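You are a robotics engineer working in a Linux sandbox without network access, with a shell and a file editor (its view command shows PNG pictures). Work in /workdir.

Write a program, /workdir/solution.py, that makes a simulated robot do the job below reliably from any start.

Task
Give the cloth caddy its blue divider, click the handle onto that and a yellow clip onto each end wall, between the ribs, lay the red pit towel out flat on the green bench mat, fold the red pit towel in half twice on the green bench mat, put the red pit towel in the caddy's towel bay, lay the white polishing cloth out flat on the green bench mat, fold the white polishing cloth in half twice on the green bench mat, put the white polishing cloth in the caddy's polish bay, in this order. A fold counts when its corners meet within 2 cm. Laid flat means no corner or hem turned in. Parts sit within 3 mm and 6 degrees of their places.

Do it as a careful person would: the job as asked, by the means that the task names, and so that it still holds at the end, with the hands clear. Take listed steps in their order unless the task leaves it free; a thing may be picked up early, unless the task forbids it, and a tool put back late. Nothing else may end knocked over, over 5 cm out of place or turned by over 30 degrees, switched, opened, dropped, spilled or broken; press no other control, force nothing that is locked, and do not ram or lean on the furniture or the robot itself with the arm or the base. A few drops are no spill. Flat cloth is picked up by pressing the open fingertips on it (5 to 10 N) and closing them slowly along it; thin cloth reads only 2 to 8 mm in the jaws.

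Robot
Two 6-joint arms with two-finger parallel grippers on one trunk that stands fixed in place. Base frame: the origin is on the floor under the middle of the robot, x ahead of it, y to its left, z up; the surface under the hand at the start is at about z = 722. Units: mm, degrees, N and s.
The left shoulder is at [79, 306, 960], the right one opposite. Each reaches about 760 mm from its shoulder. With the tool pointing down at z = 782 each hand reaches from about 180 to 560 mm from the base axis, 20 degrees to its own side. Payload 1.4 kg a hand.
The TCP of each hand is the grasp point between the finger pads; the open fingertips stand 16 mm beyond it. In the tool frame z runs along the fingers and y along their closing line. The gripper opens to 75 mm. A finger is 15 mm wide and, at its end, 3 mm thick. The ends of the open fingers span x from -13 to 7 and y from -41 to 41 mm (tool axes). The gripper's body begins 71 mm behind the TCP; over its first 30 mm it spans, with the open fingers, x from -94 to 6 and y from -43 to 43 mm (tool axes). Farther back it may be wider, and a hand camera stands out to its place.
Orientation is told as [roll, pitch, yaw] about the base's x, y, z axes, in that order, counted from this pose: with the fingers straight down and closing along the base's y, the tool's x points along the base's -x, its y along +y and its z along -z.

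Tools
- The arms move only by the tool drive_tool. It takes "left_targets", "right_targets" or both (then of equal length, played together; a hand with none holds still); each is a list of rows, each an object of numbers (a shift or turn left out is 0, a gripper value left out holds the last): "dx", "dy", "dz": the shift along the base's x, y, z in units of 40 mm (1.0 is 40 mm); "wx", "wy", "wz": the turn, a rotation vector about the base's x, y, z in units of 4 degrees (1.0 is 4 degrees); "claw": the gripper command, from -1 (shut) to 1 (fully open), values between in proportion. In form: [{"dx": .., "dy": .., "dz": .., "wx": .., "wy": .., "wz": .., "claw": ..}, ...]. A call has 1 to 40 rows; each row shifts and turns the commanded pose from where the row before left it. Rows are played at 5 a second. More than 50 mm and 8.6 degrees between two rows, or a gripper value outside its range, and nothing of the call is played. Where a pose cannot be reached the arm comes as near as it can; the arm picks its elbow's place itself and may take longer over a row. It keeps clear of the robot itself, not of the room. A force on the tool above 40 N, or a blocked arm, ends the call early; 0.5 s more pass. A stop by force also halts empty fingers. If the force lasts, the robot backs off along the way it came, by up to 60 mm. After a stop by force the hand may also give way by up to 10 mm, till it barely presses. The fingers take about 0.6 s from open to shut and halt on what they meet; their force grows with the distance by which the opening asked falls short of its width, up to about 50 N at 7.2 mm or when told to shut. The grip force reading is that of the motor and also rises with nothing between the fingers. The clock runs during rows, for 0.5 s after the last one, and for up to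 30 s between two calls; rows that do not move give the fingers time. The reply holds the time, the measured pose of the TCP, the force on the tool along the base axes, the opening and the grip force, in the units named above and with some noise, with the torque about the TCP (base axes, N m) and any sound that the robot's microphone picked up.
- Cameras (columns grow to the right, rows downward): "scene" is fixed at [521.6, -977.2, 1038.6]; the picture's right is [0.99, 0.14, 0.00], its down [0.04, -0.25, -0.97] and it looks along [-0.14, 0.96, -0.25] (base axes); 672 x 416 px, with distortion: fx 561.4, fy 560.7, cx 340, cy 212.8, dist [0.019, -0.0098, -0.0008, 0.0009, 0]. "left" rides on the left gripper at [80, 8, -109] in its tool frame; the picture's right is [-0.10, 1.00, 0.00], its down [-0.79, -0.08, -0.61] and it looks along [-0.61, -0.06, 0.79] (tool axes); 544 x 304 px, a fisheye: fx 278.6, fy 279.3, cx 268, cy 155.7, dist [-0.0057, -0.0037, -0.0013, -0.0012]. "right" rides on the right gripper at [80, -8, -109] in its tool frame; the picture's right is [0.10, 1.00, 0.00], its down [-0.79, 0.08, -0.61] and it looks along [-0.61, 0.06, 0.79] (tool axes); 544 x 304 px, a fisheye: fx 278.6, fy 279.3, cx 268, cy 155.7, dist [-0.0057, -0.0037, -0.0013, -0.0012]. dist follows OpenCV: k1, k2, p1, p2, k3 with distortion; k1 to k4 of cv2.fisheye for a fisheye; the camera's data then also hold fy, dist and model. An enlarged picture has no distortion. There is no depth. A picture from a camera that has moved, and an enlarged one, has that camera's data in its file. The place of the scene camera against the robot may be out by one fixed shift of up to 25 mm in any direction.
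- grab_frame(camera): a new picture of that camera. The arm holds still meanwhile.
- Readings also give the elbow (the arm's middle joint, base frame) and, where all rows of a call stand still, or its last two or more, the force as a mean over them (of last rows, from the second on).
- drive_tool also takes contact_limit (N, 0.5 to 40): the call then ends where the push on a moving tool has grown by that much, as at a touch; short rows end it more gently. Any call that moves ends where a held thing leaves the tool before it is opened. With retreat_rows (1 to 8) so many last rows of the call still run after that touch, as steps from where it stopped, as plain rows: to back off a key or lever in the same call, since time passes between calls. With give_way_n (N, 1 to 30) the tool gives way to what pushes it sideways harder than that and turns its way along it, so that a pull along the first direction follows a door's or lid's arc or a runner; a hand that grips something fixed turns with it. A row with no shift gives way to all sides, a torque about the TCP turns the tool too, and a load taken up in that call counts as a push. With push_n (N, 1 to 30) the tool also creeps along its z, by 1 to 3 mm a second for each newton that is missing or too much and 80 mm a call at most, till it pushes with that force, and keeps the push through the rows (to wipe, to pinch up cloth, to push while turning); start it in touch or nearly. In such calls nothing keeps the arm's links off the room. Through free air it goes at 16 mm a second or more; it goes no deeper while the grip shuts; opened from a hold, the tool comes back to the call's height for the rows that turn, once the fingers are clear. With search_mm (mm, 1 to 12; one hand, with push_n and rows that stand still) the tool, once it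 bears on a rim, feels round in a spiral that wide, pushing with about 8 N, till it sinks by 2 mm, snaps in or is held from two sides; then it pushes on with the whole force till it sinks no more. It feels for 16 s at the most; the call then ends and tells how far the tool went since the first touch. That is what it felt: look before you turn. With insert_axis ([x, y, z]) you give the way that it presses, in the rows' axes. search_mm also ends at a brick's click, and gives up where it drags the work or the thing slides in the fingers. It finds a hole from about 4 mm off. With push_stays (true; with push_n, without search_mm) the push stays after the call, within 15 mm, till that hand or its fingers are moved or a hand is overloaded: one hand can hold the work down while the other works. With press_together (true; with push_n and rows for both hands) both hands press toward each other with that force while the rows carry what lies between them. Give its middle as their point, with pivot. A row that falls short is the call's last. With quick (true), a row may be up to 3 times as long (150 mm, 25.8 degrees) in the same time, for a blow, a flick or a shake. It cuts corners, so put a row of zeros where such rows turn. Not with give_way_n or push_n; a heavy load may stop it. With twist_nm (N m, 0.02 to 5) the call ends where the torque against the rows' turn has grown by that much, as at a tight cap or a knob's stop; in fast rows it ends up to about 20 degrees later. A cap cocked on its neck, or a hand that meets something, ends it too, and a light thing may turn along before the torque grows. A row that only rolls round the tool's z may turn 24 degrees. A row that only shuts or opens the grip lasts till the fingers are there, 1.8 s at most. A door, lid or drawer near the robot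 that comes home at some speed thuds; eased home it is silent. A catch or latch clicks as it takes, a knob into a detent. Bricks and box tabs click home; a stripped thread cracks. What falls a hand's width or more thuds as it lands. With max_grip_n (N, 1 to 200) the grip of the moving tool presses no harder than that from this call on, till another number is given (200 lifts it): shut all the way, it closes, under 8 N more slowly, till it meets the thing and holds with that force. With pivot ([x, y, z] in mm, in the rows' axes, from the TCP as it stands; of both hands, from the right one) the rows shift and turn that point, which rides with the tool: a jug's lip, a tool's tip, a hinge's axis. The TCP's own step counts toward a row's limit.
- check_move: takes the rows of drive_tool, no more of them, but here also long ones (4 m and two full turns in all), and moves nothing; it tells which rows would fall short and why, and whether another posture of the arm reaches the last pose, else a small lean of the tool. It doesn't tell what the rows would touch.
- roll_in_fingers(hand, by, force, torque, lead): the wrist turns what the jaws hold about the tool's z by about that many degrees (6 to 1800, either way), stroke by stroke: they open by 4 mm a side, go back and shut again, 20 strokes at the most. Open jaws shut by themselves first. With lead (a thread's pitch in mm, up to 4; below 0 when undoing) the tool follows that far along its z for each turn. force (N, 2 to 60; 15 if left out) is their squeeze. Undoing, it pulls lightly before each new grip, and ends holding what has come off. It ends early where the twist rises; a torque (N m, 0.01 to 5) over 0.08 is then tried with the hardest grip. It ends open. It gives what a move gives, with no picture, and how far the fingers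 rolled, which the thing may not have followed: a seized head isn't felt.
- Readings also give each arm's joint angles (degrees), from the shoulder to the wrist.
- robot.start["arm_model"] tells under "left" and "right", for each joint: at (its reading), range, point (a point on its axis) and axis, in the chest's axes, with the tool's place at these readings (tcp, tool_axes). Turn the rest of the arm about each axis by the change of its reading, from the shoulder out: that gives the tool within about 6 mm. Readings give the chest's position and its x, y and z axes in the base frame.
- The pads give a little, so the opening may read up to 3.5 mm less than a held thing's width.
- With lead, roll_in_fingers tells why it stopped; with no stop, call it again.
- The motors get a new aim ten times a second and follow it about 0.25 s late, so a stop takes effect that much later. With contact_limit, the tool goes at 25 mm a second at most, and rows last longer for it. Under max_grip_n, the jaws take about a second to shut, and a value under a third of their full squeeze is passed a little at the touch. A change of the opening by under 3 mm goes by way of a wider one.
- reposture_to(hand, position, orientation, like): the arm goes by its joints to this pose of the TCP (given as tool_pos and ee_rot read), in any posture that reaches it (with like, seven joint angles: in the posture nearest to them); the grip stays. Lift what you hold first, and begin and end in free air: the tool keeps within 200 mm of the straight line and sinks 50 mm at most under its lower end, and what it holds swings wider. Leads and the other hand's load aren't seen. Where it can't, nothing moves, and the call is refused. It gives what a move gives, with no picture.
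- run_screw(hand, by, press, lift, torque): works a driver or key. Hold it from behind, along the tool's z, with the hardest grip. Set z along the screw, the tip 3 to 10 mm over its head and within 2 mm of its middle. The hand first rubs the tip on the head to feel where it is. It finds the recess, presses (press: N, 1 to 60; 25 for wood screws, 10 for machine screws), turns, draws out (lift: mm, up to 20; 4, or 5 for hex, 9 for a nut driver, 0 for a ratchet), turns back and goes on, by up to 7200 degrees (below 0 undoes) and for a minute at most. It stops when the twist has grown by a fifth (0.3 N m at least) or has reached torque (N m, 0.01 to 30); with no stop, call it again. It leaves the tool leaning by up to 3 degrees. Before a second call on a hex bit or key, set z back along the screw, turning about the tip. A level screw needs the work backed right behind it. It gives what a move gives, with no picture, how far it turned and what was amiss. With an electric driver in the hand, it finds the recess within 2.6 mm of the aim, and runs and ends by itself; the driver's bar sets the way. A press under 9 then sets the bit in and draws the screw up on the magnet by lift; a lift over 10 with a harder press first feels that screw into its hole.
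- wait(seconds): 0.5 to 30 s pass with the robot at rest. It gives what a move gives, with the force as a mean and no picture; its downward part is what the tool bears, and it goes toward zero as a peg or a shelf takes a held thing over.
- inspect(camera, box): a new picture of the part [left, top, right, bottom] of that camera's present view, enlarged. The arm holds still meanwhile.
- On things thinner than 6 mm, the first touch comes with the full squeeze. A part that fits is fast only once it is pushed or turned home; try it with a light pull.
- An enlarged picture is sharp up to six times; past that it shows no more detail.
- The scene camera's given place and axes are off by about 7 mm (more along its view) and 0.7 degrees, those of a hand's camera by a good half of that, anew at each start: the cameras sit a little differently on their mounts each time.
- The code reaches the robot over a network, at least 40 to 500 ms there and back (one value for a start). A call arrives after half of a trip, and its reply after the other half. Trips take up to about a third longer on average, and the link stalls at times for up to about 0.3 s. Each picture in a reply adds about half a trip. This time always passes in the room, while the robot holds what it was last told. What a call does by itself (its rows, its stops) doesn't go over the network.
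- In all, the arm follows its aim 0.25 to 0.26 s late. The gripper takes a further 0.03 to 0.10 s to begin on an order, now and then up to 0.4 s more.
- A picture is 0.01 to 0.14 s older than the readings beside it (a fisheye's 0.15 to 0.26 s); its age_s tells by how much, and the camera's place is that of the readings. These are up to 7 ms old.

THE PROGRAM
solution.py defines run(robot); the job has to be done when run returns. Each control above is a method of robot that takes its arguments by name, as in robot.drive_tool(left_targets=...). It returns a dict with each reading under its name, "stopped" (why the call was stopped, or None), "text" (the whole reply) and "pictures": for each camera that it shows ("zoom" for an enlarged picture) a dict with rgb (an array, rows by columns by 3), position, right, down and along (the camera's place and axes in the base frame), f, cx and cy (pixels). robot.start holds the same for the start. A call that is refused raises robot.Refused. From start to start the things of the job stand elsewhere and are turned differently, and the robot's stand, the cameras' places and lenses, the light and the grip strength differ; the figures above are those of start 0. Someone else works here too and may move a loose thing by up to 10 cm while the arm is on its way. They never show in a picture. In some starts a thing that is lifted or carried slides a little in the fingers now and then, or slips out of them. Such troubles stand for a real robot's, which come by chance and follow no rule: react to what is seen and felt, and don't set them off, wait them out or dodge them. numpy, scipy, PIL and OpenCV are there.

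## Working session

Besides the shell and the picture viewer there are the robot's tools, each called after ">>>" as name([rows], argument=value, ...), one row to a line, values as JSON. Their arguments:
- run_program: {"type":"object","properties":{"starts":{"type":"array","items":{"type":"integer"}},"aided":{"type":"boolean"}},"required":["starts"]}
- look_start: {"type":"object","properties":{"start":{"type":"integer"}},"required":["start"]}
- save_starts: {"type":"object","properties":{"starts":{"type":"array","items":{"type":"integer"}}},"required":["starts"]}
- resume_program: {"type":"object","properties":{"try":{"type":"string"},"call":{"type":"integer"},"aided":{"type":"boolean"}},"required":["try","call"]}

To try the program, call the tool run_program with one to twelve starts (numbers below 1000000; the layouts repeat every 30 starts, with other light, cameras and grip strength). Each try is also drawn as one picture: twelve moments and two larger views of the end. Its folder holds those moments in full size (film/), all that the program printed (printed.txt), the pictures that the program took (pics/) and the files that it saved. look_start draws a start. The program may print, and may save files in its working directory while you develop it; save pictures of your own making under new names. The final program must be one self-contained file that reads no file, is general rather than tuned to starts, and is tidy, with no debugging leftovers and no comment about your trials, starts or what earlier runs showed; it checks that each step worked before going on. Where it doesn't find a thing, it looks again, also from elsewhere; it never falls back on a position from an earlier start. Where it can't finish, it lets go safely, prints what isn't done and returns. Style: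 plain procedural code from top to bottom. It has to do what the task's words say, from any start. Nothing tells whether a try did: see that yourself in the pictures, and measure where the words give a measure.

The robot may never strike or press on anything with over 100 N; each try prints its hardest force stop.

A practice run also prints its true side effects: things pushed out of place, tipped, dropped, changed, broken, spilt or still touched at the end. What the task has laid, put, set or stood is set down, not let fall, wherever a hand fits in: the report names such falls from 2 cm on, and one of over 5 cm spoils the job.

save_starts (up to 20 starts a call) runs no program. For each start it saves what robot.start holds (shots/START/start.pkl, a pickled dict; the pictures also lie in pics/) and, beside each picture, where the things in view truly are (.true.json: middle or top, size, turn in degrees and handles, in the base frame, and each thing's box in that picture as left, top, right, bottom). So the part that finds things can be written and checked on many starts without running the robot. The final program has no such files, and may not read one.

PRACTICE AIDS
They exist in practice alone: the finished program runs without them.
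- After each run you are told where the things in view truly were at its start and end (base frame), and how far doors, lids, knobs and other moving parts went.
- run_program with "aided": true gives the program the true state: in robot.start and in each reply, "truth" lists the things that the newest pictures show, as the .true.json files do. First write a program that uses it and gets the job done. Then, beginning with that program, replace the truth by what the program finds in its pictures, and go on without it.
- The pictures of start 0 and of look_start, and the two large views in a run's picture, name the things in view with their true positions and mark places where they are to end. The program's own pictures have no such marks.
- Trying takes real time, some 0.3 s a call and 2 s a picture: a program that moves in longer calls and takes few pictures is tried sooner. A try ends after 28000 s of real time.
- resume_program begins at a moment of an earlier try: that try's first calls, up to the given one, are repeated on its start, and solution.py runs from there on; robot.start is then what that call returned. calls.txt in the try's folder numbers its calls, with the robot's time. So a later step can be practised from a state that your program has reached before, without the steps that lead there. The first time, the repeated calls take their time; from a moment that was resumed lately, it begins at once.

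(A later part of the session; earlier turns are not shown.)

```bash
cd /workdir; sed -n 521,1003p src/d_cloth.py
```

```text
        cost, pinches = best_pair(*options)
        merit *= np.exp(-max(0, cost - 4) / 14) if pinches else 0
        if merit > best[0]:
            best = merit, pinches
            note('pair', merit, cost, left['id'], right['id'])
    return best[1]


def stretch(middle, rotations, width, widest):
    """Draws the hands apart until the cloth between them is taut. Gives their distance then."""
    across = frame('mat')[1][:, 1]
    for _ in range(9):
        width = min(width + 26, widest)
        carry_cloth({hand: (middle + SIDE[hand] * across * width / 2, rotations[hand]) for hand in SIDE}, 9)
        play()
        apart = length(tips('left') - tips('right'))
        if apart < width - 11 or width == widest or not all(has_cloth(hand) for hand in SIDE):
            break
    return apart


def spread(cloth, shape, pinches):
    """Lifts the cloth by two tips, stretches it between the hands and lays it on the mat. Gives the side that was held, if it was a hem.

    Springy cloth is turned over, so that the pinched hem ends on top and flips open."""
    left, right = (pinch['tip'] for pinch in pinches)
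    ahead, across = frame('mat')[1][:, 0], frame('mat')[1][:, 1]
    swing = yaw(bearing(across) - bearing(left - right))
    away = (swing @ (pinches[0]['inward'] + pinches[1]['inward']) @ ahead < -0.2) != cloth['springy']
    way = ahead if away else -ahead
    if not pinch_up(pinches):
        return None
    rotations = {pinch['hand']: swing @ pinch['pose'][1] for pinch in pinches}
    width, slack = length(tips('left') - tips('right')), cloth['side'] - length(left - right)
    if shape['open'] > 0.7 and slack < 12:
        width += min(slack, 4)
    else:
        width, middle = max(120, width - 8), work_spot() - 30 * way + 280 * UP
        shift_hands(SIDE, np.clip(shape['middle'] - (left + right) / 2, -50, 50) * FLAT + 130 * UP)
        carry_cloth({hand: (middle + SIDE[hand] * across * width / 2, rotations[hand]) for hand in SIDE})
        width = stretch(middle, rotations, width, cloth['side'] + 30) - 2
    inset = np.mean([abs(swing @ (pinch['inner'] - pinch['tip']) @ ahead) for pinch in pinches])
    note('spread', width, inset, 'away', away, round(bearing(left - right)))
    if not all(has_cloth(hand) for hand in SIDE):
        put_back(list(SIDE))
        return None
    if width > cloth['side'] + 6:
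        ends = {hand: (work_spot() + yaw(15) @ (SIDE[hand] * across * width / 2 - 60 * ahead) + 22 * UP, yaw(15) @ rotations[hand]) for hand in SIDE}
        if lay(ends, -yaw(15) @ ahead, 0.8 * cloth['side'], 30):
            drop_cloth(list(SIDE), 36, -12 * ahead)
        return None
    middle = on_mat(np.clip((430 if away else 412) - frame('mat')[0][0], -24, 24), 5, 20) + way * (cloth['side'] / 2 - inset - 10)
    if not lay({hand: (middle + SIDE[hand] * across * width / 2, rotations[hand]) for hand in SIDE}, way, cloth['side'] - inset, 65):
        return None
    note_held('placed', pinches)
    drop_cloth(list(SIDE), 32, 28 * way)
    return 1 + 2 * away if width > 205 else None


def wipes(hand, start, stroke):
    """The ways to press the shut fingertips on a point and draw them by a stroke, each with its cost."""
    found, shape, boxes = [], upper_hand(hand, 0), obstacles()
    for angle in outward(hand, start) + np.array([0, 45, 70, 90, 110, 135]):
        for touch in touches(hand, start - 2 * yaw(angle)[:, 0], start + 2 * yaw(angle)[:, 0]):
            cost, beyond = (strain(hand, shifted(touch['pose'], stroke + more * unit(stroke)), shape, boxes)[0] for more in (0, 22))
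            if cost < 120:
                found.append(dict(touch, stroke=stroke, cost=touch['cost'] + cost / 30 + np.sqrt(beyond) / 5))
    return found


def choose_wipes(starts, strokes):
    """The wipes for one or two strokes. Where two hands don't fit, the strokes are shortened, or else one hand works in the middle."""
    left = int((starts[-1] - starts[0]) @ [-0.4, 1, 0] > 0)
    for share in (1, 0.75, 0.55) if len(starts) == 2 else ():
        _, pair = best_pair(wipes('left', starts[left], share * strokes[left]), wipes('right', starts[1 - left], share * strokes[1 - left]))
        if pair:
            return pair
    hands = SIDE if local(frame('mat'), starts[0])[1] > MAT[1] / 2 else ['right']
    return sorted((touch for hand in hands for touch in wipes(hand, starts.mean(0), strokes.mean(0))), key=lambda touch: touch['cost'])[:1]


def draw_along(starts, strokes, force=3.5):
    """Presses on the cloth at one or two points and draws it by a stroke at each. A hand that sticks eases its pressure."""
    chosen = choose_wipes(np.array(starts), np.broadcast_to(strokes * FLAT, np.shape(starts)))
    strokes = {touch['hand']: touch['stroke'] for touch in chosen}
    note_wipe(chosen)
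    if not chosen or not approach(chosen):
        return
    shift_hands(strokes, -11 * UP, 5, push=-force * UP)
    play()
    ends = {hand: tips(hand) + stroke + 0.7 * force * unit(stroke) for hand, stroke in strokes.items()}
    before = dict.fromkeys(strokes, np.inf)
    for attempt in range(10):
        rests, aims = {hand: (ends[hand] - tips(hand)) * FLAT for hand in strokes}, {}
        note_stroke(attempt, rests, strokes)
        for hand, rest in rests.items():
            lag, left = (place(goal(hand), TIP) - tips(hand)) * FLAT, rest @ unit(strokes[hand])
            if left > 2 + 0.04 * length(strokes[hand]):
                ends[hand] += UP * (before[hand] - left < min(8, left / 2))
                before[hand], S['push'][hand] = left, force * (0.9 * unit(strokes[hand]) - UP)
                aims[hand] = at_height(tips(hand) + (lag + rest) * min(1, 52 / length(lag + rest)), ends[hand][2]), goal(hand)[1]
        if aims:
            carry_cloth(aims, 11)
        if not aims or not play():
            break
    for hand in strokes:
        relax(hand)
    shift_hands(strokes, 10 * UP)
    shift_hands(strokes, 40 * UP, 25)
    play()


def shortfalls(cloth, shape):
    """The open cloth's corners, and for each side its outward direction and by how much it may be turned in."""
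    outline = shape['outline']
    corners = outermost(shape, four_sides(shape)[0])
    angle = wrap(cv2.minAreaRect(np.float32(outline[:, :2]))[2], 90)
    normals = np.array([yaw(angle + quarter)[:, 0] for quarter in (90, 180, 270, 0)])
    reaches, marks = outline @ normals.T, length(outline - corners[:, None]).argmin(1)
    hems = [np.roll(reaches[:, side], -marks[side])[:(marks[(side + 1) % 4] - marks[side]) % len(outline) + 1] for side in range(4)]
    narrowness = np.maximum(0, cloth['side'] - 2 - reaches.max(0) - np.roll(reaches.max(0), 2))
    return corners, normals, reaches.max(0) - [hem.min() for hem in hems] + narrowness


def room_beyond(shape, way, overhang):
    """How far the cloth can be drawn along a way before its hem overhangs the mat by so much or leaves the hands' reach."""
    room = MAT[:2] @ np.abs(way[:2]) / 2 / np.abs(way[:2]).sum() + overhang - ((shape['outline'] - on_mat(0, 0)) @ way).max()
    return min(room, shape['outline'][:, 0].min() - 250) if way[0] < -0.7 else room


def pull_out(cloth, shape, side, least):
    """Draws the cloth by the corners of one side, at least so far and on toward the middle of the mat. That pulls ridges out."""
    corners = outermost(shape, four_sides(shape)[0])
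    ends, others, way = corners[[side, (side + 1) % 4]], corners[[side - 1, side - 2]], frame('mat')[1] @ yaw(90 + 90 * side)[:, 0]
    starts = [pinch_point(shape, corner, np.zeros(3), 13) for corner in ends]
    if all(start is not None for start in starts):
        along, now = np.cross(UP, way), ends @ way
        line = max(now.mean() + least, work_spot() @ way + cloth['side'] / 2, (others @ way).max() + cloth['side'] + 6)
        shifts = np.maximum(min(line, now.max() + room_beyond(shape, way, 14 if least else -2)) - now, 3)
        across = np.clip((work_spot() - ends.mean(0)) @ along, -shifts.min() / 3, shifts.min() / 3)
        slack = np.clip(cloth['side'] + 1 - length(ends[1] - ends[0]), 0, 24)
        draw_along(starts, np.outer(shifts, way) + np.outer([across - slack / 2, across + slack / 2], along))


def push_in(shape, side, gap, distance):
    """Draws the cloth inward from behind a hem. That unrolls the hem if it is tucked under, and leaves a ridge to be pulled out."""
    corners = outermost(shape, four_sides(shape)[0])
    ends, others = corners[[side, (side + 1) % 4]], corners[[side - 1, side - 2]]
    inward = unit((others - ends).sum(0))
    starts = (ends + (gap + 42) * unit(others - ends) + 20 * unit(ends[::-1] - ends)) * FLAT + MAT_TOP * UP
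    draw_along(starts, distance * inward)


def tidy(cloth, shape, suspicion):
    """Works on the side of the open cloth that seems most turned in, and suspects that side less afterwards."""
    _, normals, gaps = shortfalls(cloth, shape)
    side = np.argmax(gaps + suspicion)
    distance, suspicion[side] = np.clip(2 * gaps[side] + 14, 30, 80), -8
    room = room_beyond(shape, -normals[side], 14)
    note('tidy', gaps, side, distance, room)
    if room > 0.9 * distance:
        pull_out(cloth, shape, (side + 2) % 4, min(room, distance + 10))
    else:
        push_in(shape, side, gaps[side], distance)
    shape = see_cloth(cloth, work_spot())
    if not lies_flat(cloth, shape):
        _, normals, gaps = shortfalls(cloth, shape)
        note('tidy back', gaps)
        pull_out(cloth, shape, side, 0)
        shape = see_cloth(cloth, work_spot())
    return shape


def unevenness(cloth, shape):
    """How far the outline is from that of the flat cloth: up to 1 with no corner or hem turned in."""
    corners, stray = four_sides(shape)
    points = outermost(shape, corners)
    sharpness = [max([bend for bend, point in zip(bends(shape['outline'], 12), shape['outline']) if length(point - corner) < 6]) for corner in points]
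    note('uneven', sides_of(points), length(points[:2] - points[2:]), np.array(sharpness))
    return max((1 - shape['open']) / 0.05, stray / 11, (cloth['side'] - sides_of(points).min()) / 12, (90 - min(sharpness)) / 28)


def on_the_mat(shape):
    return (np.abs(local(frame('mat'), shape['outline'])[:, :2]) < MAT[:2] / 2 + 5).all()


def lies_flat(cloth, shape, limit=1):
    return shape['open'] > 0.9 and on_the_mat(shape) and unevenness(cloth, shape) < limit


def nearly_flat(cloth, shape):
    """Whether the cloth lies open and about square on the mat, so that drawing it along may do the rest."""
    if shape['open'] < 0.8 or length((shape['middle'] - on_mat(0, 0)) * FLAT) > 80:
        return False
    corners, normals, gaps = shortfalls(cloth, shape)
    return gaps.max() < 52 and abs(bearing(normals[3])) < 18 and four_sides(shape)[1] < 24


def misplacement(shape):
    """The side by which to draw the open cloth toward its working place, or None if it lies near enough."""
    x, y, _ = work_spot() - shape['middle']
    excess = np.array([y - 24, -x - 24, -y - 14, x - 30])
    return excess.argmax() if excess.max() > 0 else None


def lay_flat(cloth, shape):
    """Works on the cloth until it lies open and flat on the mat. Gives its map."""
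    suspicion, tidied, stalled, before = np.zeros(4), 0, 0, 0
    for attempt in range(16):
        if lies_flat(cloth, shape, 1 + 0.12 * tidied):
            if misplacement(shape) is None:
                return shape
            pull_out(cloth, shape, misplacement(shape), 0)
            shape = see_cloth(cloth, work_spot())
            continue
        note_attempt(attempt, shape)
        if tidied < 3 and nearly_flat(cloth, shape):
            shape, tidied = tidy(cloth, shape, suspicion), tidied + 1
            continue
        stalled = stalled + 1 if shape['open'] < min(before + 0.06, 0.62) else 0
        tidied, before, near = 0, shape['open'], work_spot()
        pinches = stalled < 2 and choose_corners(cloth, shape)
        if pinches:
            suspicion = 8.0 * (np.arange(4) == spread(cloth, shape, pinches))
        elif length(shape['middle'] - work_spot()) > 210:
            pull_in(cloth, shape)
            near, before = (2 * near + shape['middle']) / 3, 0
        else:
            drag_out(cloth, shape)
            before = 0
        shape = see_cloth(cloth, near)
    raise RuntimeError(f"the {cloth['name']} would not lie flat")


# ---------------------------------------------------------------- folding and stowing

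def top_pinches(hand, point, jaws, inward):
    """The ways to pinch up a ridge at a point, with the jaws closing about along a line. A leaning hand reaches in farther."""
    found = []
    for off in range(-20, 21, 10):
        half = yaw(off) @ jaws * 28
        for touch in touches(hand, point - half, point + half):
            shift = 8 * touch['pose'][1][:, 2] * FLAT
            found.append(dict(touch, pose=shifted(touch['pose'], shift), balls=touch['balls'] + shift + 1.2 * half,
                              cost=touch['cost'] + (off / 12) ** 2, inward=inward, shift=0))
    return found


def edge_point(shape, point, inward):
    """Where a line through a point enters the cloth's outline."""
    edge = shape['outline'][np.abs((shape['outline'] - point) @ np.cross(inward, UP)) < 32]
    return point + inward * np.percentile((edge - point) @ inward, 25) if len(edge) else point


def first_fold(cloth, shape, middle, way):
    """Pinches up both ends of the open cloth's middle line, lifts till the halves hang together, and lays them down along a way.

    Tells whether the hands got hold of it."""
    corners = outermost(shape, four_sides(shape)[0])
    ends = np.array([corners[0] + corners[1], corners[2] + corners[3]]) / 2
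    line, options = unit(ends[0] - ends[1]), []
    ahead, swing = np.cross(line, UP), yaw(wrap(bearing(way) + 90 - bearing(line), 180))
    for hand, end, beyond, inset in zip(SIDE, ends, cloth['aim'], (9, 11)):
        inward = -SIDE[hand] * line
        point = at_height(edge_point(shape, end + beyond * ahead, inward) + inset * inward, MAT_TOP + cloth['layer'])
        options.append(top_pinches(hand, point, ahead, inward))
    pinches = best_pair(*options)[1]
    if not pinches or not pinch_up(pinches, True):
        return False
    half, drop = length(tips('left') - tips('right')) / 2 + 0.5, cloth['side'] / 2 - pinches[0]['gap'] / 2 + 4
    lead = middle + way * (drop - cloth['side'] / 4) + (8 + 2 * cloth['layer']) * UP
    shift_hands(SIDE, (drop - 10) * UP, 22)
    if lay({pinch['hand']: (lead + SIDE[pinch['hand']] * half * swing @ line, swing @ pinch['pose'][1]) for pinch in pinches}, way, drop + 3, 60):
        note_held('placed', pinches)
        drop_cloth(list(SIDE), 22 + 2 * cloth['layer'], 30 * way)
    return True


def square_up(cloth, middle, ahead):
    """Draws the top hem of the once folded cloth onto the bottom one. Gives the map and both hems, or None if their corners won't meet."""
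    for attempt in range(5):
        shape = see_cloth(cloth, middle + 30 * ahead, 2)
        if not 0.44 < shape['open'] < 0.66 or four_sides(shape, ahead)[1] > 40 or sides_of(four_sides(shape, ahead)[0])[3] < 220:
            return None
        top, bottom = hems(look_closer(shape, shape['middle'] + 45 * ahead, 160), shape, cloth, ahead)
        note_hems(cloth, top, bottom, shape)
        along = unit(top[1] - top[0])
        out = np.cross(along, UP)
        strokes = (bottom - top) * FLAT - np.dot(cloth['skew'], [out, along])
        if length(strokes).max() < 8.5 + 2 * attempt and length(bottom - top).max() < 17:
            return shape, top, bottom
        if attempt < 4:
            back, astray = strokes @ out < -4, length(strokes) > min(7, length(strokes).max() - 1)
            starts = top + np.outer([14, -14], along) - np.outer(np.where(back, 80, 16), out) + 0.5 * cloth['layer'] * UP
            strokes = strokes + 3 * unit(strokes) if cloth['springy'] else strokes * (1 - 0.3 * back[:, None])
            draw_along(starts[astray], strokes[astray], 1.8)
    return None


def edge_pinches(hand, point, inward, thickness, depth=56):
    """The ways to pinch up all layers at a point of the outline."""
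    outer, inner = at_height(point - 6 * inward, MAT_TOP), at_height(point + depth * inward, MAT_TOP + V['slope'] * thickness)
    return [dict(touch, inward=inward, shift=V['shift'], force=8) for touch in touches(hand, inner, outer)]


def comb(cloth, end, way):
    """Sweeps the open fingertips just over folded cloth toward a point of its loose end, which lays over what still stands up."""
    start, half = at_height(end - 60 * way, MAT_TOP + 4 * cloth['layer'] + V['comb']), 36 * np.cross(UP, way)
    touch = cheapest(cloth, touches('right', start - half, start + half))
    plan('right', raised(touch['pose'], 45), touch['gap'])
    hover('right', touch['pose'], 14)
    play()
    dip('right', tips('right')[2] - start[2], 2)
    shift_hands(['right'], 62 * way, 10)
    shift_hands(['right'], 50 * UP, 25)
    play()


def fold_over(cloth, shape, way):
    """Pinches up both layers at one end of the strip and carries them over to the other end. Tells whether it got that far."""
    corners, _ = four_sides(shape, way)
    moving, staying = unit(corners[1] - corners[2]), unit(corners[0] - corners[3])
    start, target = edge_point(shape, corners[2] + V['grasp'] * moving, way), edge_point(shape, corners[3] + (V['grasp'] - 6 + cloth['layer']) * staying, -way)
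    way = unit(target - start)
    twist = np.clip(wrap(bearing(staying) - bearing(moving - 2 * (moving @ way) * way)), -8, 8)
    pinch = cheapest(cloth, edge_pinches('right', start, way, 2 * cloth['layer'], V['depth']))
    if not pinch_up([pinch], True):
        return False
    start = at_height(tips('right'), MAT_TOP + 6)
    end = at_height(target - cloth['bite'] * way, MAT_TOP + 22 + 2 * cloth['layer'])
    for angle in np.radians([30, 60, 90, 120, 150, 180]):
        share = (1 - np.cos(angle)) / 2
        carry_cloth({'right': (start + share * (end - start) + 0.37 * length(end - start) * np.sin(angle) * UP,
                               yaw(twist * share) @ turn(np.cross(UP, way) * 50 * share) @ upright(pinch['pose'][1]))}, 20)
    if not carried(['right']):
        return False
    note_held('placed', [pinch], tips('right') - end)
    drop_cloth(['right'], away=40 * way)
    note_stack(cloth, 'fold')
    if not cloth['springy']:
        comb(cloth, target - (V['grasp'] - 54) * staying, way)
    return True


def close_up(cloth, way, below):
    """Draws the flap of the twice folded cloth over the two corners below it. Gives the map and how far apart the four corners lie."""
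    inward = np.cross(UP, way)
    for attempt in range(4):
        shape = see_cloth(cloth, at_height(below[0] + 56 * (inward - way), MAT_TOP), 4)
        corners, stray = four_sides(shape, way)
        if not 0.22 < shape['open'] < 0.33 or stray > 16:
            return shape, np.inf
        points = np.r_[loose_corners(look_closer(shape, (corners[3] + shape['middle']) / 2, 95), shape, cloth, way), below] * FLAT
        gap = length(points[:, None] - points).max()
        second = points[1] if ((points[1] - points[3:]) @ way).min() > 3 else points[0] + (6 + 2 * cloth['layer']) * way
        stroke = points[3:].mean(0) - (points[0] + second) / 2
        note_stack(cloth, 'seen', shape, points, gap, stroke)
        if gap < 16 + attempt or attempt == 3 or length(stroke) < 3 + attempt or cloth['springy'] and stroke @ way < -7:
            break
        start = points[0] + 34 * inward - (26 if stroke @ way > -4 else 60) * way
        draw_along([at_height(start, MAT_TOP + 3.5 * cloth['layer'])], stroke + 3 * cloth['springy'] * unit(stroke), 1.5)
    return shape, gap


def fold_twice(cloth, shape):
    """Folds the flat cloth in half twice. Gives its map and how far apart its corners lie then."""
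    away, way = frame('mat')[1][:, 0], -frame('mat')[1][:, 1]
    middle = on_mat(np.clip(410 - frame('mat')[0][0], -60, 25), 8)
    note_fold(cloth)
    for _ in range(2) if first_fold(cloth, shape, middle, away) else ():
        strip = square_up(cloth, middle, -away)
        if not strip:
            break
        shape, top, bottom = strip
        note_stack(cloth, 'strip')
        if fold_over(cloth, shape, way):
            return close_up(cloth, way, np.array([bottom[1], top[1] - 3 * way]))
    return see_cloth(cloth, middle), np.inf


def lay_and_fold(cloth):
    """Lays the cloth flat and folds it, afresh until its corners meet. Gives its map."""
    shape = see_cloth(cloth, on_mat(70, -250))
    for limit in (19, 20, 22, 24, 27):
        shape, gap = fold_twice(cloth, lay_flat(cloth, shape))
        if gap < limit:
            print(f"The {cloth['name']} is folded; its corners measure {gap:.0f} mm apart, give or take 5.")
            return shape
        if shape['open'] < 0.7:
            drag_out(cloth, shape, on_mat(-120, -160))
            shape = see_cloth(cloth, work_spot())
    raise RuntimeError(f"the corners of the {cloth['name']} would not meet")


def stow(cloth, shape, way, bay):
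    """Pinches up the folded cloth by its loose edges and lays it into its bay. Way: from the last fold to the loose edges."""
    corners, _ = four_sides(shape, way)
    middle, options, thickness = corners.mean(0), [], 4 * cloth['layer']
    inward = unit(corners[1] + corners[2] - corners[0] - corners[3])
    for hand in SIDE:
        found = edge_pinches(hand, edge_point(shape, corners[3] + V['hold'] * unit(corners[0] - corners[3]), inward), inward, thickness)
        for side in (1, -1):
            for pinch in sorted((pinch for pinch in found if pinch['side'] == side), key=lambda pinch: pinch['cost'])[:4:3]:
                for quarter in (0, 90, -90, 180):
                    swing = yaw(quarter + wrap(bearing(frame('caddy')[1][:, 0]) - bearing(corners[0] - corners[1]), 90))
                    end = bay + swing @ ((pinch['inner'] - middle) * FLAT) + (12 + 0.7 * thickness) * UP, swing @ pinch['pose'][1]
                    if length(turn_vector(leaning(hand, *end)[1] @ end[1].T)) < 50:
                        poses, cost = roomy({hand: end}, 50, False)
                        cost += length(turn_vector(end[1].T @ poses[hand][1]) * [1, 1, 2]) / 3
                        options.append((cost + abs(quarter) / 30 + 3 * pinch['cost'], pinch, end, -swing @ inward))
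    if not options:
        raise RuntimeError(f"the folded {cloth['name']} lies out of reach")
    cost, pinch, (point, rotation), onward = min(options, key=lambda option: option[0])
    if not pinch_up([pinch]):
        return
    hand = pinch['hand']
    drop = ((corners - tips(hand)) @ inward).max()
    point, top = point + np.clip((pinch['inner'] - tips(hand)) @ inward, -5, 12) * onward, TABLE + drop + 110
    note('stow', cost, hand, onward, drop)
    shift_hands([hand], 0.8 * drop * UP + 0.3 * drop * inward, 20)
    shift_hands([hand], (top - place(goal(hand), TIP)[2]) * UP)
    carry_cloth({hand: (at_height(point - onward * (drop - 25), top), rotation)}, 28)
    if not carried([hand]):
        return
    for back, height, step in ((drop - 25, drop + 40, 20), (drop + 6, drop + 12, 14), (drop - 30, drop - 16, 14), (-6, 0, 14)):
        carry_cloth({hand: (at_height(point - onward * back, max(FLOOR + height, point[2])), rotation)}, step)
    play()
    smooth_out(pinch, onward, FLOOR + 6 + 0.5 * thickness, 0, 0.25)


def see_bay(cloth):
    """Looks into the cloth's bay. Gives the share of its floor that the cloth covers, and the points of its rim that the cloth hangs over."""
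    park('right')
    travel('left', sight_pose('left', bay_of(cloth), 290, slant=0.1), 75)
    stagger()
    view = look('left')
    loosen('caddy', 3)
    locate(view, 20, least=0.35)
    bay, axes = bay_of(cloth), frame('caddy')[1]
    shows = tint(view, cloth['colour']) > 0
    if cloth['colour'] == 'white':  # it is warmer and brighter than the caddy
        rgb = cv2.blur(view['rgb'], (5, 5))
        looks = np.dstack([(rgb[..., 0] - rgb[..., 2]) / (rgb.mean(2) + 10), rgb.mean(2)])
        caddy = looks[shows & cover(view, place(frame('caddy'), box_corners([170, 178, 44], [BAY['towel'] * V.get('other', 1), 0, TABLE + 22])))]
        shows &= (looks > np.median(caddy, 0) * [1, 1.1] + [0.05, 0]).all(2)
    shows = cv2.morphologyEx(np.float32(shows), cv2.MORPH_OPEN, np.ones((9, 9)))
    grid = ground(np.zeros(3), 92, 4) @ axes.T
    beyond = np.abs(grid @ axes).max(2)
    rim = (bay + (RIM - FLOOR) * UP + grid)[beyond > 90]
    note_bay(view, shows, rim)
    return np.nanmean(sample(shows, project(view, bay + 3 * cloth['layer'] * UP + grid))[beyond < 82]), rim[sample(shows, project(view, rim[None]))[0] > 0.5]


def bay_of(cloth):
    return place(frame('caddy'), [BAY[cloth['bay']], 0, FLOOR])


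def settle(cloth):
    """Draws the stowed cloth off the rim of its bay, where it hangs over that. Tells whether it lies in the bay."""
    for attempt in range(4):
        share, over = see_bay(cloth)
        note('bay', share, len(over))
        if share < 0.15 or len(over) < 4 or attempt == 3:
            break
        inward = unit((bay_of(cloth) - over.mean(0)) * FLAT)
        draw_along([bay_of(cloth) - 20 * inward + 3.5 * cloth['layer'] * UP], 32 * inward, 3)
    if share >= 0.15 and len(over) > 30:
        raise RuntimeError(f"the {cloth['name']} hangs out of its bay")
    return share >= 0.15


def put_away(cloth):
    """Lays a cloth out, folds it and puts it into its bay. If it doesn't get there, begins again."""
    for _ in range(3):
        stow(cloth, lay_and_fold(cloth), -frame('mat')[1][:, 1], bay_of(cloth))
        note_stack(cloth, 'stowed')
        if settle(cloth):
            return
    raise RuntimeError(f"the {cloth['name']} could not be put into its bay")


# ---------------------------------------------------------------- the job
```

```bash
cd /workdir; cat src/c_parts.py src/y_begin.py src/z_run.py
```

```text
# ---------------------------------------------------------------- finding the parts

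SIZE = {'divider': np.array([171.0, 4.0, 62.0]), 'handle': np.array([82.0, 20.0, 20.0]), 'clip': np.array([36.0, 11.0, 18.0])}
COLOUR = {'divider': 'blue', 'handle': 'black', 'clip': 'yellow'}
PLATE, TAB = np.array([171.0, 4.0, 40.0]), np.array([70.0, 4.0, 22.0])
HOLDER = np.array([134.0, 44.0, 16.0])  # the block that the loose divider stands in
BAY = {'polish': -89.0, 'towel': 89.0}


def part_edges(name):
    """A part's edges, drawn in a little for their rounding."""
    if name != 'divider':
        return box_edges(SIZE[name] - 0.55, np.zeros(3), 2.5, 2)
    plate, tab = box_edges(PLATE - 0.55, -11 * UP, 2, 3), box_edges(TAB - 0.55, 20 * UP, 2, 2)
    free = np.abs(plate[:, 0, 0]) > np.where(plate[:, 0, 2] > 0, 40, 66)
    return np.vstack([plate[free], tab[tab[:, 0, 2] > 12]])


def fit_part(views, name, pose, spread, span, axes=np.eye(3), pivot=None, colour=None):
    """Fits a part's pose to its outline. Spread: how far it may shift along and turn about the given axes.

    Gives the pose and the share of the outline in view that fits."""
    edges, images = part_edges(name), [tint(view, colour or COLOUR[name]) for view in views]
    basis = np.kron(np.eye(2), axes) * spread
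    pivot = pose[0] if pivot is None else pivot
    state, fitted, share = np.zeros(7), pose, 0.0  # the seventh: by how much the whole outline looks wider
    for width, scale in narrowing(span):
        matches, outline_count = [], 0
        for view, image in zip(views, images):
            placed = placed_edges(fitted, edges)
            facing = ((view['camera'][0] - placed[:, :1]) * placed[:, 1:]).sum(2) > 0
            outline = (facing[:, 0] != facing[:, 1]) & np.isfinite(sample(image, project(view, placed[:, :1]))[:, 0])
            found, pixels, normals = find_edges(view, image, placed, width)
            matches.append((view, edges[found & outline, 0], pixels[found & outline], normals[found & outline]))
            outline_count += outline.sum()
        for _ in range(3):
            normal, pull, fitting = np.eye(7), state.copy(), 0
            for view, points, pixels, normals in matches:
                residual, gradient = misfit(view, place(fitted, points), pixels, normals)
                jacobian = np.c_[by_motion(place(fitted, points), gradient, pivot) @ basis, 0.15 * length(gradient)]
                residual += jacobian[:, 6] * state[6]
                weighted = jacobian.T * weights(residual, 2 * scale) * 4
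                normal, pull = normal + weighted @ jacobian, pull + weighted @ residual
                fitting += (np.abs(residual) < 2).sum()
            state -= np.linalg.solve(normal, pull)
            motion = basis @ state[:6]
            fitted = pivot + motion[:3] + turn(motion[3:]) @ (pose[0] - pivot), turn(motion[3:]) @ pose[1]
            share = fitting / max(outline_count, 20)
    note_part(views, name, fitted, share)
    return fitted, share


def part_evidence(view, name, grid):
    """How much each point of a grid looks like a part, from -1 to 1."""
    pixels = project(view, grid)
    if name != 'handle':
        return np.sign(sample(tint(view, COLOUR[name]), pixels))
    light = sample(np.where(view['hidden'], np.nan, view['rgb'].mean(2)), pixels)
    around = cv2.morphologyEx(np.nan_to_num(light), cv2.MORPH_CLOSE, np.ones((35, 35)))
    evidence = np.clip((0.65 - light / (np.minimum(around, np.percentile(np.nan_to_num(light), 80)) + 1)) * 6, -1, 1)
    floor = local(frame('caddy'), sight_crossing(view, grid, FLOOR))
    on_label = (np.abs(np.abs(floor[..., 0] - 20) - 89) < LABEL[0] / 2 + 1) & (np.abs(floor[..., 1]) < LABEL[1] / 2 + 1)
    on_wall = over_caddy(view, grid, RIM, 0) != over_caddy(view, grid, FLOOR, -8)
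    evidence[on_label | on_wall] = np.minimum(evidence[on_label | on_wall], 0.3)
    evidence[(sample(tint(view, 'grey'), pixels) < -0.1) | (sample(tint(view, 'not green'), pixels) < -0.1)] = -1
    return evidence


def spot_part(views, name, centre, radius, known):
    """Looks for an upright part around a point on the surface that it stands on. Gives its pose, or None."""
    size = SIZE[name]
    grid = ground(centre + size[2] / 2 * UP, radius, 1.5 if radius < 120 else 3)
    layers = []
    for view in views:
        layers.append(np.nan_to_num(part_evidence(view, name, grid)))
        for other, other_size in known:
            layers[-1][sample(np.float32(cover(view, place(other, box_corners(other_size + 1)))), project(view, grid)) > 0.5] = -0.3
    pose, score = find_rectangle((np.mean(layers, 0) + np.max(layers, 0)) / 2, grid, size + [0, 16 * (name == 'divider'), 0], 8)
    note('spot', name, score)
    if score < 0.38:
        return None
    pose, share = fit_part(views, name, pose, np.array([8, 8, 0.5, 0.05, 0.05, 8]), 20 if name == 'divider' else 7)
    return pose if share > 0.45 else None


def find_parts(hand, name):
    """Finds the loose parts of one kind. Gives their poses, and the boxes of all loose parts seen near them."""
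    polish, towel = (place(frame('caddy'), [BAY[bay], 0, FLOOR]) for bay in ('polish', 'towel'))
    mat = at_height(frame('mat')[0], MAT_TOP)
    places = [(polish, 90, (0, 60)), (polish, 90, (-60, 30)), (mat + [0, 90, 0], 170, (0,)), (towel, 90, (0, 40)), (polish, 200, (0, 60))]
    if name == 'divider':
        places = [(at_height(mat, FLOOR) + [x, y, 0], 200, (0,)) for x, y in ((160, 50), (160, -100), (0, 0), (160, 220))]
    for centre, radius, spins in places:
        views = []
        for spin in spins:
            travel(hand, sight_pose(hand, centre, 170 + 0.7 * radius, spin, 30 * (name == 'divider'), 0.15 + 0.005 * abs(spin)), 75)
            views.append(look(hand))
            caddy_in_place(views[-1])
        views = [blanked(view, fitted_parts()) for view in views]
        boxes = []
        for kind in ('divider',) if name == 'divider' else ('clip', 'clip', 'handle')[:2 + (name == 'handle')]:
            pose = spot_part(views, kind, centre, radius, boxes + fitted_parts())
            boxes += [(pose, SIZE[kind])] if pose else []
        if any(size is SIZE[name] for _, size in boxes):
            return [pose for pose, size in boxes if size is SIZE[name]], boxes
    raise RuntimeError(f'no loose {name} was found standing upright')


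# ---------------------------------------------------------------- choosing a grip

def grips(name):
    """The ways to hold a part: a cost, the tool's pose in the part's frame, and the width between the jaws."""
    if name == 'divider':
        options = [(abs(tilt - 36) / 10, [0, 0, 22], 90, tilt, [1, 0, 8], TAB[0]) for tilt in range(24, 52, 3)]
    else:
        options = [(abs(tilt) / 10 + abs(shift) / 5, [shift, 0, 4], 0, tilt, [1, 0, 8], SIZE[name][1])
                   for tilt in range(-16, 33, 8) for shift in np.arange(-2, 3) * SIZE[name][0] / 8]
    if name == 'clip':
        options += [(2 + abs(tilt) / 10 + depth / 8, [0, 0, 9], 90, tilt, [2.5, 0, TIP[2] - depth], SIZE[name][0])
                    for tilt in [*range(-24, 32, 8), *range(32, 56, 2)] for depth in ((6, 11, 16) if tilt > 40 else (6,))]
    for cost, point, heading, tilt, pad, width in options:
        rotation = aim(UP, heading, tilt)[1]
        yield cost, (point - rotation @ pad, rotation), width


def hand_points(hand, gap):
    body = np.array([[x, y, -71] for x in np.linspace(-94, 6, 11) for y in np.linspace(-43, 43, 9)])
    camera = place(S['mount'][hand], box_corners([24] * 3, [0, 0, -15]))
    stalk = camera.mean(0) + [[-x, 0, 4] for x in range(0, 90, 6)]
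    return np.vstack([finger_points(gap, -1), finger_points(gap, 1), body, camera, (camera[::2] + camera[1::2]) / 2, stalk])


def caddy_walls():
    boxes = [(centre, size) for side in (-1, 1) for centre, size in
             (([0, 90 * side], [368, 8]), ([180 * side, 0], [8, 188]), ([0, 80 * side], [12, 12]))]
    return [(compose(frame('caddy'), (np.r_[centre, TABLE], np.eye(3))), np.r_[size, 2 * (RIM - TABLE)]) for centre, size in boxes]


def clearance(points, boxes):
    room = points[:, 2].min() - TABLE + 2
    for pose, size in boxes:
        beyond = np.abs(local(pose, points)) - size / 2
        room = min(room, (length(np.maximum(beyond, 0)) + np.minimum(beyond.max(1), 0)).min())
    return room


def awkwardness(hand, pose, points, boxes):
    """A cost that grows as a pose nears the limits of the arm or brings the hand close to something."""
    spare = min(reserve(hand, pose), reserve(hand, raised(pose, 35)) + 5)
    if spare < -5:
        return np.inf
    room = clearance(place(pose, points), boxes)
    if room >= 0 and pose[0][0] < 380:
        room = min(room, *(trunk_room(balls_at(hand, raised(pose, height))) for height in (0, 45)))
    return np.inf if room < 0 else max(0, 16 - spare) ** 2 / 50 + max(0, 9 - room) ** 2 / 5


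def either_way(pose):
    return [pose, (pose[0], pose[1] @ yaw(180))]


def choose_carry(hand, name, source, target, loose, seat):
    """The best way for a hand to take a part from one pose to another."""
    best, shapes = {'cost': np.inf}, {}
    around = caddy_walls() + fitted_parts() + [box for box in loose if box[0] is not source]
    for cost, grip, width in grips(name):
        gap = min(75, width + 15)
        if gap not in shapes:
            shapes[gap] = hand_points(hand, gap)
        body = shapes[gap] if grip[1][2, 2] < -0.8 or name == 'divider' else np.vstack([shapes[gap], np.linspace(TIP, S['mount'][hand][0], 20)[2:]])
        carry = {'hand': hand, 'name': name, 'size': SIZE[name], 'grip': grip, 'width': width, 'gap': gap, 'cost': cost}
        for key, pose, boxes in (('target', target, fitted_parts() if seat else around), ('source', source, around)):
            if carry['cost'] < best['cost']:
                costs = [awkwardness(hand, compose(way, grip), body, boxes) for way in either_way(pose)]
                carry.update({key: either_way(pose)[np.argmin(costs)], 'cost': carry['cost'] + min(costs)})
        if carry['cost'] < best['cost']:
            best = carry
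    return best


def choose_carries(hand, name, sources, seat, loose, direct=True):
    """The carries that bring one of the parts to its seat: one, or two with a change of grip on the mat."""
    options = [(0 if direct else np.inf, [choose_carry(hand, name, source, seat, loose, True)]) for source in sources]
    if name != 'divider' and min(extra + carries[0]['cost'] for extra, carries in options) > 12:
        spots = [(at_height(frame('mat')[0], MAT_TOP + SIZE[name][2] / 2) + [x, y, 0], yaw(angle))
                 for x in (-90, -20, 50, 110) for y in (120, 60, 0) for angle in range(0, 180, 20)]
        onward = [choose_carry(hand, name, spot, seat, loose, True) for spot in spots if all(length(spot[0] - box[0][0]) > 65 for box in loose)]
        options += [(2 + 3 * (helper != hand), [choose_carry(helper, name, source, last['source'], loose, False), last])
                    for last in sorted(onward, key=lambda carry: carry['cost'])[:24] if last['cost'] < np.inf
                    for helper in SIDE for source in sources]
    costs = [extra + sum(carry['cost'] for carry in carries) for extra, carries in options]
    if min(costs) == np.inf:
        raise RuntimeError(f'the {name} stands where it cannot be gripped')
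    note_carries(options[np.argmin(costs)][1])
    return options[np.argmin(costs)][1]


# ---------------------------------------------------------------- fitting the parts

ENTRY = {'divider': 40.0, 'handle': 10.0, 'clip': 14.0}  # how far above its seat a part first meets the caddy or the divider
SEARCH = [(0, 0), (0, 0), (-1.8, -1), (1.8, 1), (0, 0), (-1.8, 1.8), (1.8, -1.8), (-3.3, -1.5), (3.3, 1.5), (0, -2.5), (0, 2.5)]


def seat_of(name, end=0):
    height = {'divider': FLOOR + 31, 'handle': FLOOR + 62, 'clip': RIM - 5}[name]
    return compose(frame('caddy'), (np.array([177.5 * end, 0, height]), yaw(90)))


def as_felt(view, pose):
    """Corrects a pose found in a view by what the arm's model is off by there."""
    return compose(true_pose(view['hand'], view['read'], errors_of(view['hand'])), compose(invert(view['tool']), pose))


def holds(carry):
    return -4.5 < opening(carry['hand']) - carry['width'] < 1.5


def let_go(hand, gap):
    """Opens the hand where it stands and draws it back."""
    relax(hand)
    plan(hand, claw=opening(hand), rows=1)
    plan(hand, claw=gap, rows=2)
    pause(hand, 2)
    back = raised((place(goal(hand), [0, 0, -10]), goal(hand)[1]), 5)
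    plan(hand, back, step=8)
    plan(hand, raised(back, 30), step=15)
    if not play():
        plan(hand, raised(back, 30), gap, step=12)
        play()
    S['held'].pop(hand, None)
    loosen('caddy', 2)


def pick(carry):
    """Grips a part and lifts it. Tells whether the hand has it."""
    hand, name = carry['hand'], carry['name']
    depth = SIZE[name][2] / 2 - place(carry['grip'], [7, 0, TIP[2]])[2]
    change_to(hand)
    travel(hand, raised(compose(carry['source'], carry['grip']), depth + 26), carry['gap'])
    for glance in range(4):
        view = look(hand)
        locate(view)
        source, share = fit_part([blanked(view, fitted_parts())], name, carry['source'], np.array([1.5, 1.5, 0.3, 0.1, 0.1, 3]), 12)
        if share < (0.25 if name == 'handle' else 0.4):
            if not glance:
                return False
            break
        pose = as_felt(view, compose(source, carry['grip']))
        if not glance:
            hover(hand, raised(pose, depth), 9)
        if line_up(hand, raised(pose, depth), tolerance=1.0 if name == 'divider' else 1.7) and glance:
            break
    note_truth('before grip', name, compose(invert(frame('caddy')), source), tips(hand) - place(pose, TIP))
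    dip(hand, max(2, tips(hand)[2] - place(pose, TIP)[2] - depth + 2), 2)
    plan(hand, pose, step=5)
    for _ in range(2):
        if not play() or tool(hand)[0][2] - pose[0][2] < 2.2:
            break
        dip(hand, min(7, tool(hand)[0][2] - pose[0][2]), 2)
    arrived = play() and tool(hand)[0][2] - pose[0][2] < min(4.5, depth - 2)
    note('at grip', tips(hand) - place(pose, TIP), S['reply'][hand + '_wrist_force'])
    if arrived:
        plan(hand, claw=carry['width'] - 3, rows=4)
        plan(hand, claw=0, rows=1)
        pause(hand, 1)
        play()
    note('closed', opening(hand))
    if not arrived or not holds(carry):
        let_go(hand, carry['gap'])
        return False
    S['held'][hand] = carry
    carry['grip'] = carry['picked'] = place(carry['grip'], local(pose, tool(hand)[0]) * [1, 0, 1]), carry['grip'][1]
    plan(hand, raised(pose, 20), step=6)
    plan(hand, raised(pose, 90 if name == 'divider' else 55), step=20)
    play()
    return still_holds(carry)


def still_holds(carry):
    if not holds(carry):
        S['held'].pop(carry['hand'], None)
    return holds(carry)


def lower(hand, pose, force=0.0):
    """Goes down to a pose in short stages for as long as the hand follows. Gives the height that is left."""
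    left = tool(hand)[0][2] - pose[0][2]
    for _ in range(8):
        before = left
        plan(hand, raised(pose, max(-1, left - 10)), rows=4, push=-force * UP)
        play()
        left = tool(hand)[0][2] - pose[0][2]
        note('lower', force, tool(hand)[0] - pose[0], S['reply'][hand + '_wrist_force'])
        if left < 1.5 or before - left < 3:
            break
    return left


def measure_hold(carry, view, colour=None):
    """Finds how the part sits in the fingers: as it was picked up, or else slid from where it last showed."""
    for grip, spread in ((carry['picked'], [1.2, 0.7, 0.8, 1, 2, 1]), (carry['grip'], [4, 1, 4, 1.5, 10, 1.5])):
        pose, share = fit_part([view], carry['name'], compose(view['tool'], invert(grip)), np.array(spread), 32,
                               view['tool'][1], place(view['tool'], [0, 0, 8]), colour)
        if share > 0.42:
            carry['grip'] = compose(invert(pose), view['tool'])
            return


def set_down(carry):
    hand = carry['hand']
    travel(hand, raised(compose(carry['target'], carry['grip']), 20))
    measure_hold(carry, look(hand, FINGERS), 'not green' if carry['name'] == 'handle' else None)
    plan(hand, raised(compose(carry['target'], carry['grip']), -1), step=4)
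    play()
    let_go(hand, carry['gap'])


def engaged(carry, pose):
    """Whether the held part has entered its seat, rather than resting on it or passing beside it."""
    off = local(compose(pose, invert(carry['grip'])), compose(tool(carry['hand']), invert(carry['grip']))[0])
    return off[2] < ENTRY[carry['name']] - 4 and abs(off[1]) < 4.5


def line_up_over(carry, seat):
    """Lines the held part up over a seat by sight. Gives the tool's pose for the seat, or None if the caddy had moved away."""
    hand, entry = carry['hand'], ENTRY[carry['name']]
    for glance in range(5):
        view = look(hand, WIDE)
        if not caddy_in_place(view):
            return None
        pose = as_felt(view, compose(compose(frame('caddy'), seat), carry['grip']))
        if not glance:
            hover(hand, raised(pose, entry), 7)
        if line_up(hand, raised(pose, entry), local(carry['grip'], -carry['size'][2] / 2 * UP)) and glance:
            break
    return pose


def insert(carry):
    """Puts the held part into its seat and lets go of it. Tells whether it got that far."""
    hand, name, entry = carry['hand'], carry['name'], ENTRY[carry['name']]
    seat, snaps = compose(invert(frame('caddy')), carry['target']), S['snaps']
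    for index, offset in enumerate(SEARCH):
        if name == 'handle' and index % 4 == 0:  # it is too glossy to be measured against the caddy
            travel(hand, sight_pose(hand, place(frame('mat'), [-50, 60, MAT_TOP]), 200, slant=0.5))
            measure_hold(carry, look(hand, FINGERS), 'not green')
        travel(hand, raised(compose(compose(frame('caddy'), seat), carry['grip']), entry + 16), height=CLEAR + 25 * (name == 'divider'))
        if name != 'handle':
            measure_hold(carry, look(hand, AHEAD if name == 'divider' else FINGERS))
        pose = line_up_over(carry, shifted(seat, np.r_[offset, 0]))
        if not still_holds(carry):
            return False
        if not pose:
            continue
        note_truth('above', name, seat, tips(hand) - place(pose, TIP) + np.r_[offset, 0])
        dip(hand, tool(hand)[0][2] - pose[0][2] - entry + 6, 4)
        play()
        note_truth('dipped', name, seat, tips(hand) - place(pose, TIP) + np.r_[offset, 0])
        left = lower(hand, pose)
        for force in (5,) if name == 'divider' else (7, 13):
            if engaged(carry, pose) and S['snaps'] == snaps:
                left = lower(hand, pose, force)
                note_truth('pushed', name, seat, tips(hand) - place(pose, TIP))
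        if S['snaps'] > snaps or engaged(carry, pose) and left < 12:
            let_go(hand, carry['gap'])
            note_truth('released', name, seat, 0)
            return True
        relax(hand)
        plan(hand, raised(tool(hand), entry + 14 - left), step=8)
        play()
        loosen('caddy', 2)
    if name == 'divider':
        raise RuntimeError('the divider does not go into its place')
    set_down(dict(carry, target=carry['source']))
    return False


def press_home(hand, name, part, force):
    """Presses on a part's top with the shut fingers."""
    top = part[0] + SIZE[name][2] / 2 * UP
    poses = [aim(top, heading, tilt) for tilt in range(0, 58, 3) for heading in outward(hand, top) + np.array([0, -15, 15, 30])]
    shape = hand_points(hand, 0)
    pose = min(poses, key=lambda pose: awkwardness(hand, pose, shape, fitted_parts() if name == 'clip' else []) + 10 * pose[1][2, 2])
    touch = np.array([np.interp(-pose[1][2, 0], [0, 0.2], [1, 6]), 0, TIP[2]])
    pose = top - pose[1] @ touch, pose[1]
    travel(hand, raised(pose, 20), 0)
    hover(hand, pose, 8)
    line_up(hand, pose, touch, 1.2)
    dip(hand, tool(hand)[0][2] - pose[0][2] + 2, 3)
    plan(hand, rows=4, push=-force * UP)
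    play()
    note('press', tool(hand)[0] - pose[0], S['reply'][hand + '_wrist_force'])
    plan(hand, rows=2, push=np.zeros(3))
    plan(hand, raised(pose, 40), step=15)
    play()
    loosen('caddy', 2)


def inspect_seat(name, end):
    """Looks at a part's seat from two sides. Gives the part's pose there, or None if it doesn't show."""
    views = []
    change_to('left')
    for spin in (-60, 20):
        travel('left', sight_pose('left', seat_of(name, end)[0], 200, spin, 10), 75)
        views.append(look('left'))
        caddy_in_place(views[-1])
    fits = [fit_part(views, name, raised(seat_of(name, end), lift), np.array([1.5, 1.5, 5, 2, 2, 1]), 7) for lift in (0, 6)]
    pose, share = max(fits, key=lambda fit: fit[1])
    return pose if share > 0.35 else None


def made_fast(name, end, snaps):
    """Makes sure that an inserted part is home: by its snap, or else by sight and by pressing on it."""
    for force in (10, 16, 22, 0):
        if S['snaps'] > snaps:
            return True
        pose = inspect_seat(name, end)
        if not pose:
            return False
        home = length(pose[0] - seat_of(name, end)[0]) < 2.5 and pose[1][2, 2] > np.cos(np.radians(3 if name == 'divider' else 5))
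        if home and (name == 'divider' or not force):
            return True
        if force:
            press_home('left', name, pose, force)
            note_truth('pressed', name, compose(invert(frame('caddy')), seat_of(name, end)), 0)
    return length(pose[0] - seat_of(name, end)[0]) < 4


def clear_way():
    """Moves the loose parts that the divider would land on to the mat."""
    for _ in range(6):
        change_to('left')
        _, loose = find_parts('left', 'handle')
        spans = [local(frame('caddy'), place(pose, box_corners(size)))[:, 0] for pose, size in loose]
        blocking = [box for box, span in zip(loose, spans) if span.min() < 11 and span.max() > -11]
        if not blocking:
            return
        name = 'clip' if blocking[0][1] is SIZE['clip'] else 'handle'
        carry = choose_carries('left', name, [blocking[0][0]], seat_of(name, name == 'clip'), loose, False)[0]
        if pick(carry):
            set_down(carry)
    raise RuntimeError("a loose part stays in the divider's way")


def mount(hand, name, end=0):
    """Finds a loose part and fits it to the caddy."""
    for _ in range(5):
        change_to(hand)
        sources, loose = find_parts(hand, name)
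        if name == 'divider':
            S.setdefault('holder', ((at_height(sources[0][0], TABLE + HOLDER[2] / 2), sources[0][1]), HOLDER))
        carries = choose_carries(hand, name, sources, seat_of(name, end), loose)
        if len(carries) == 2:
            if not pick(carries[0]):
                continue
            set_down(carries[0])
        snaps = S['snaps']
        if pick(carries[-1]) and insert(carries[-1]) and made_fast(name, end, snaps):
            seat = compose(invert(frame('caddy')), seat_of(name, end))
            S['fitted'] += [(raised(seat, -11), PLATE), (raised(seat, 20), TAB)] if name == 'divider' else [(seat, SIZE[name])]
            return
    raise RuntimeError(f'the {name} could not be picked up and fitted')


def begin(robot):
    S.clear()
    S.update(robot=robot, reply=robot.start, command={}, goal={}, lead={}, trim={}, push={}, fitted=[], held={}, snaps=0, squeeze=200, adrift=set(),
             queue={hand: [] for hand in SIDE}, calibration=np.r_[ARM_GUESS, ARM_GUESS, np.zeros(6)],
             covariance=np.diag(np.r_[ARM_SPREAD, ARM_SPREAD, np.ones(6)] ** 2))
    S['claw'] = {hand: opening(hand) for hand in SIDE}
    S['mount'] = {hand: compose(invert(reading(hand)), picture_pose(robot.start['pictures'][hand])) for hand in SIDE}
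    S['lens'] = {key: robot.start['pictures']['right'][key] for key in ('f', 'cx', 'cy')}
    for hand in SIDE:
        forget_command(hand)


def let_everything_go():
    """Sets down on the mat whatever the hands still hold, and takes them clear."""
    S['queue'] = {hand: [] for hand in SIDE}
    for hand in SIDE:
        relax(hand)
    play()
    for carry in list(S['held'].values()):
        set_down(dict(carry, target=(on_mat(0, 80, carry['size'][2] / 2), carry['target'][1])))
    holding = [hand for hand in SIDE if has_cloth(hand)]
    if holding:
        put_back(holding)
    for hand in SIDE:
        park(hand)
        play()


def run(robot):
    begin(robot)
    undone = ['fit the divider', 'fit the handle', 'fit the near clip', 'fit the far clip']
    undone += [f"lay out, fold and stow the {cloth['name']}" for cloth in (TOWEL, POLISHER)]
    try:
        survey()
        clear_way()
        change_to('right')
        calibrate_on('right', 'caddy', [(190, -20, 40)], False)
        for hand, name, end in (('right', 'divider', 0), ('left', 'handle', 0), ('left', 'clip', -1), ('left', 'clip', 1)):
            mount(hand, name, end)
            note('===== mounted', name, S['reply']['time_s'])
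            undone.pop(0)
        S['squeeze'] = 22
        for cloth in (TOWEL, POLISHER):
            put_away(cloth)
            undone.pop(0)
        print('The caddy is assembled and both cloths are in their bays.')
    except (RuntimeError, ValueError, IndexError, cv2.error, robot.Refused) as trouble:
        note_trouble()
        print(f"Stopped: {trouble}. Not done: {', '.join(undone)}.")
    let_everything_go()
```

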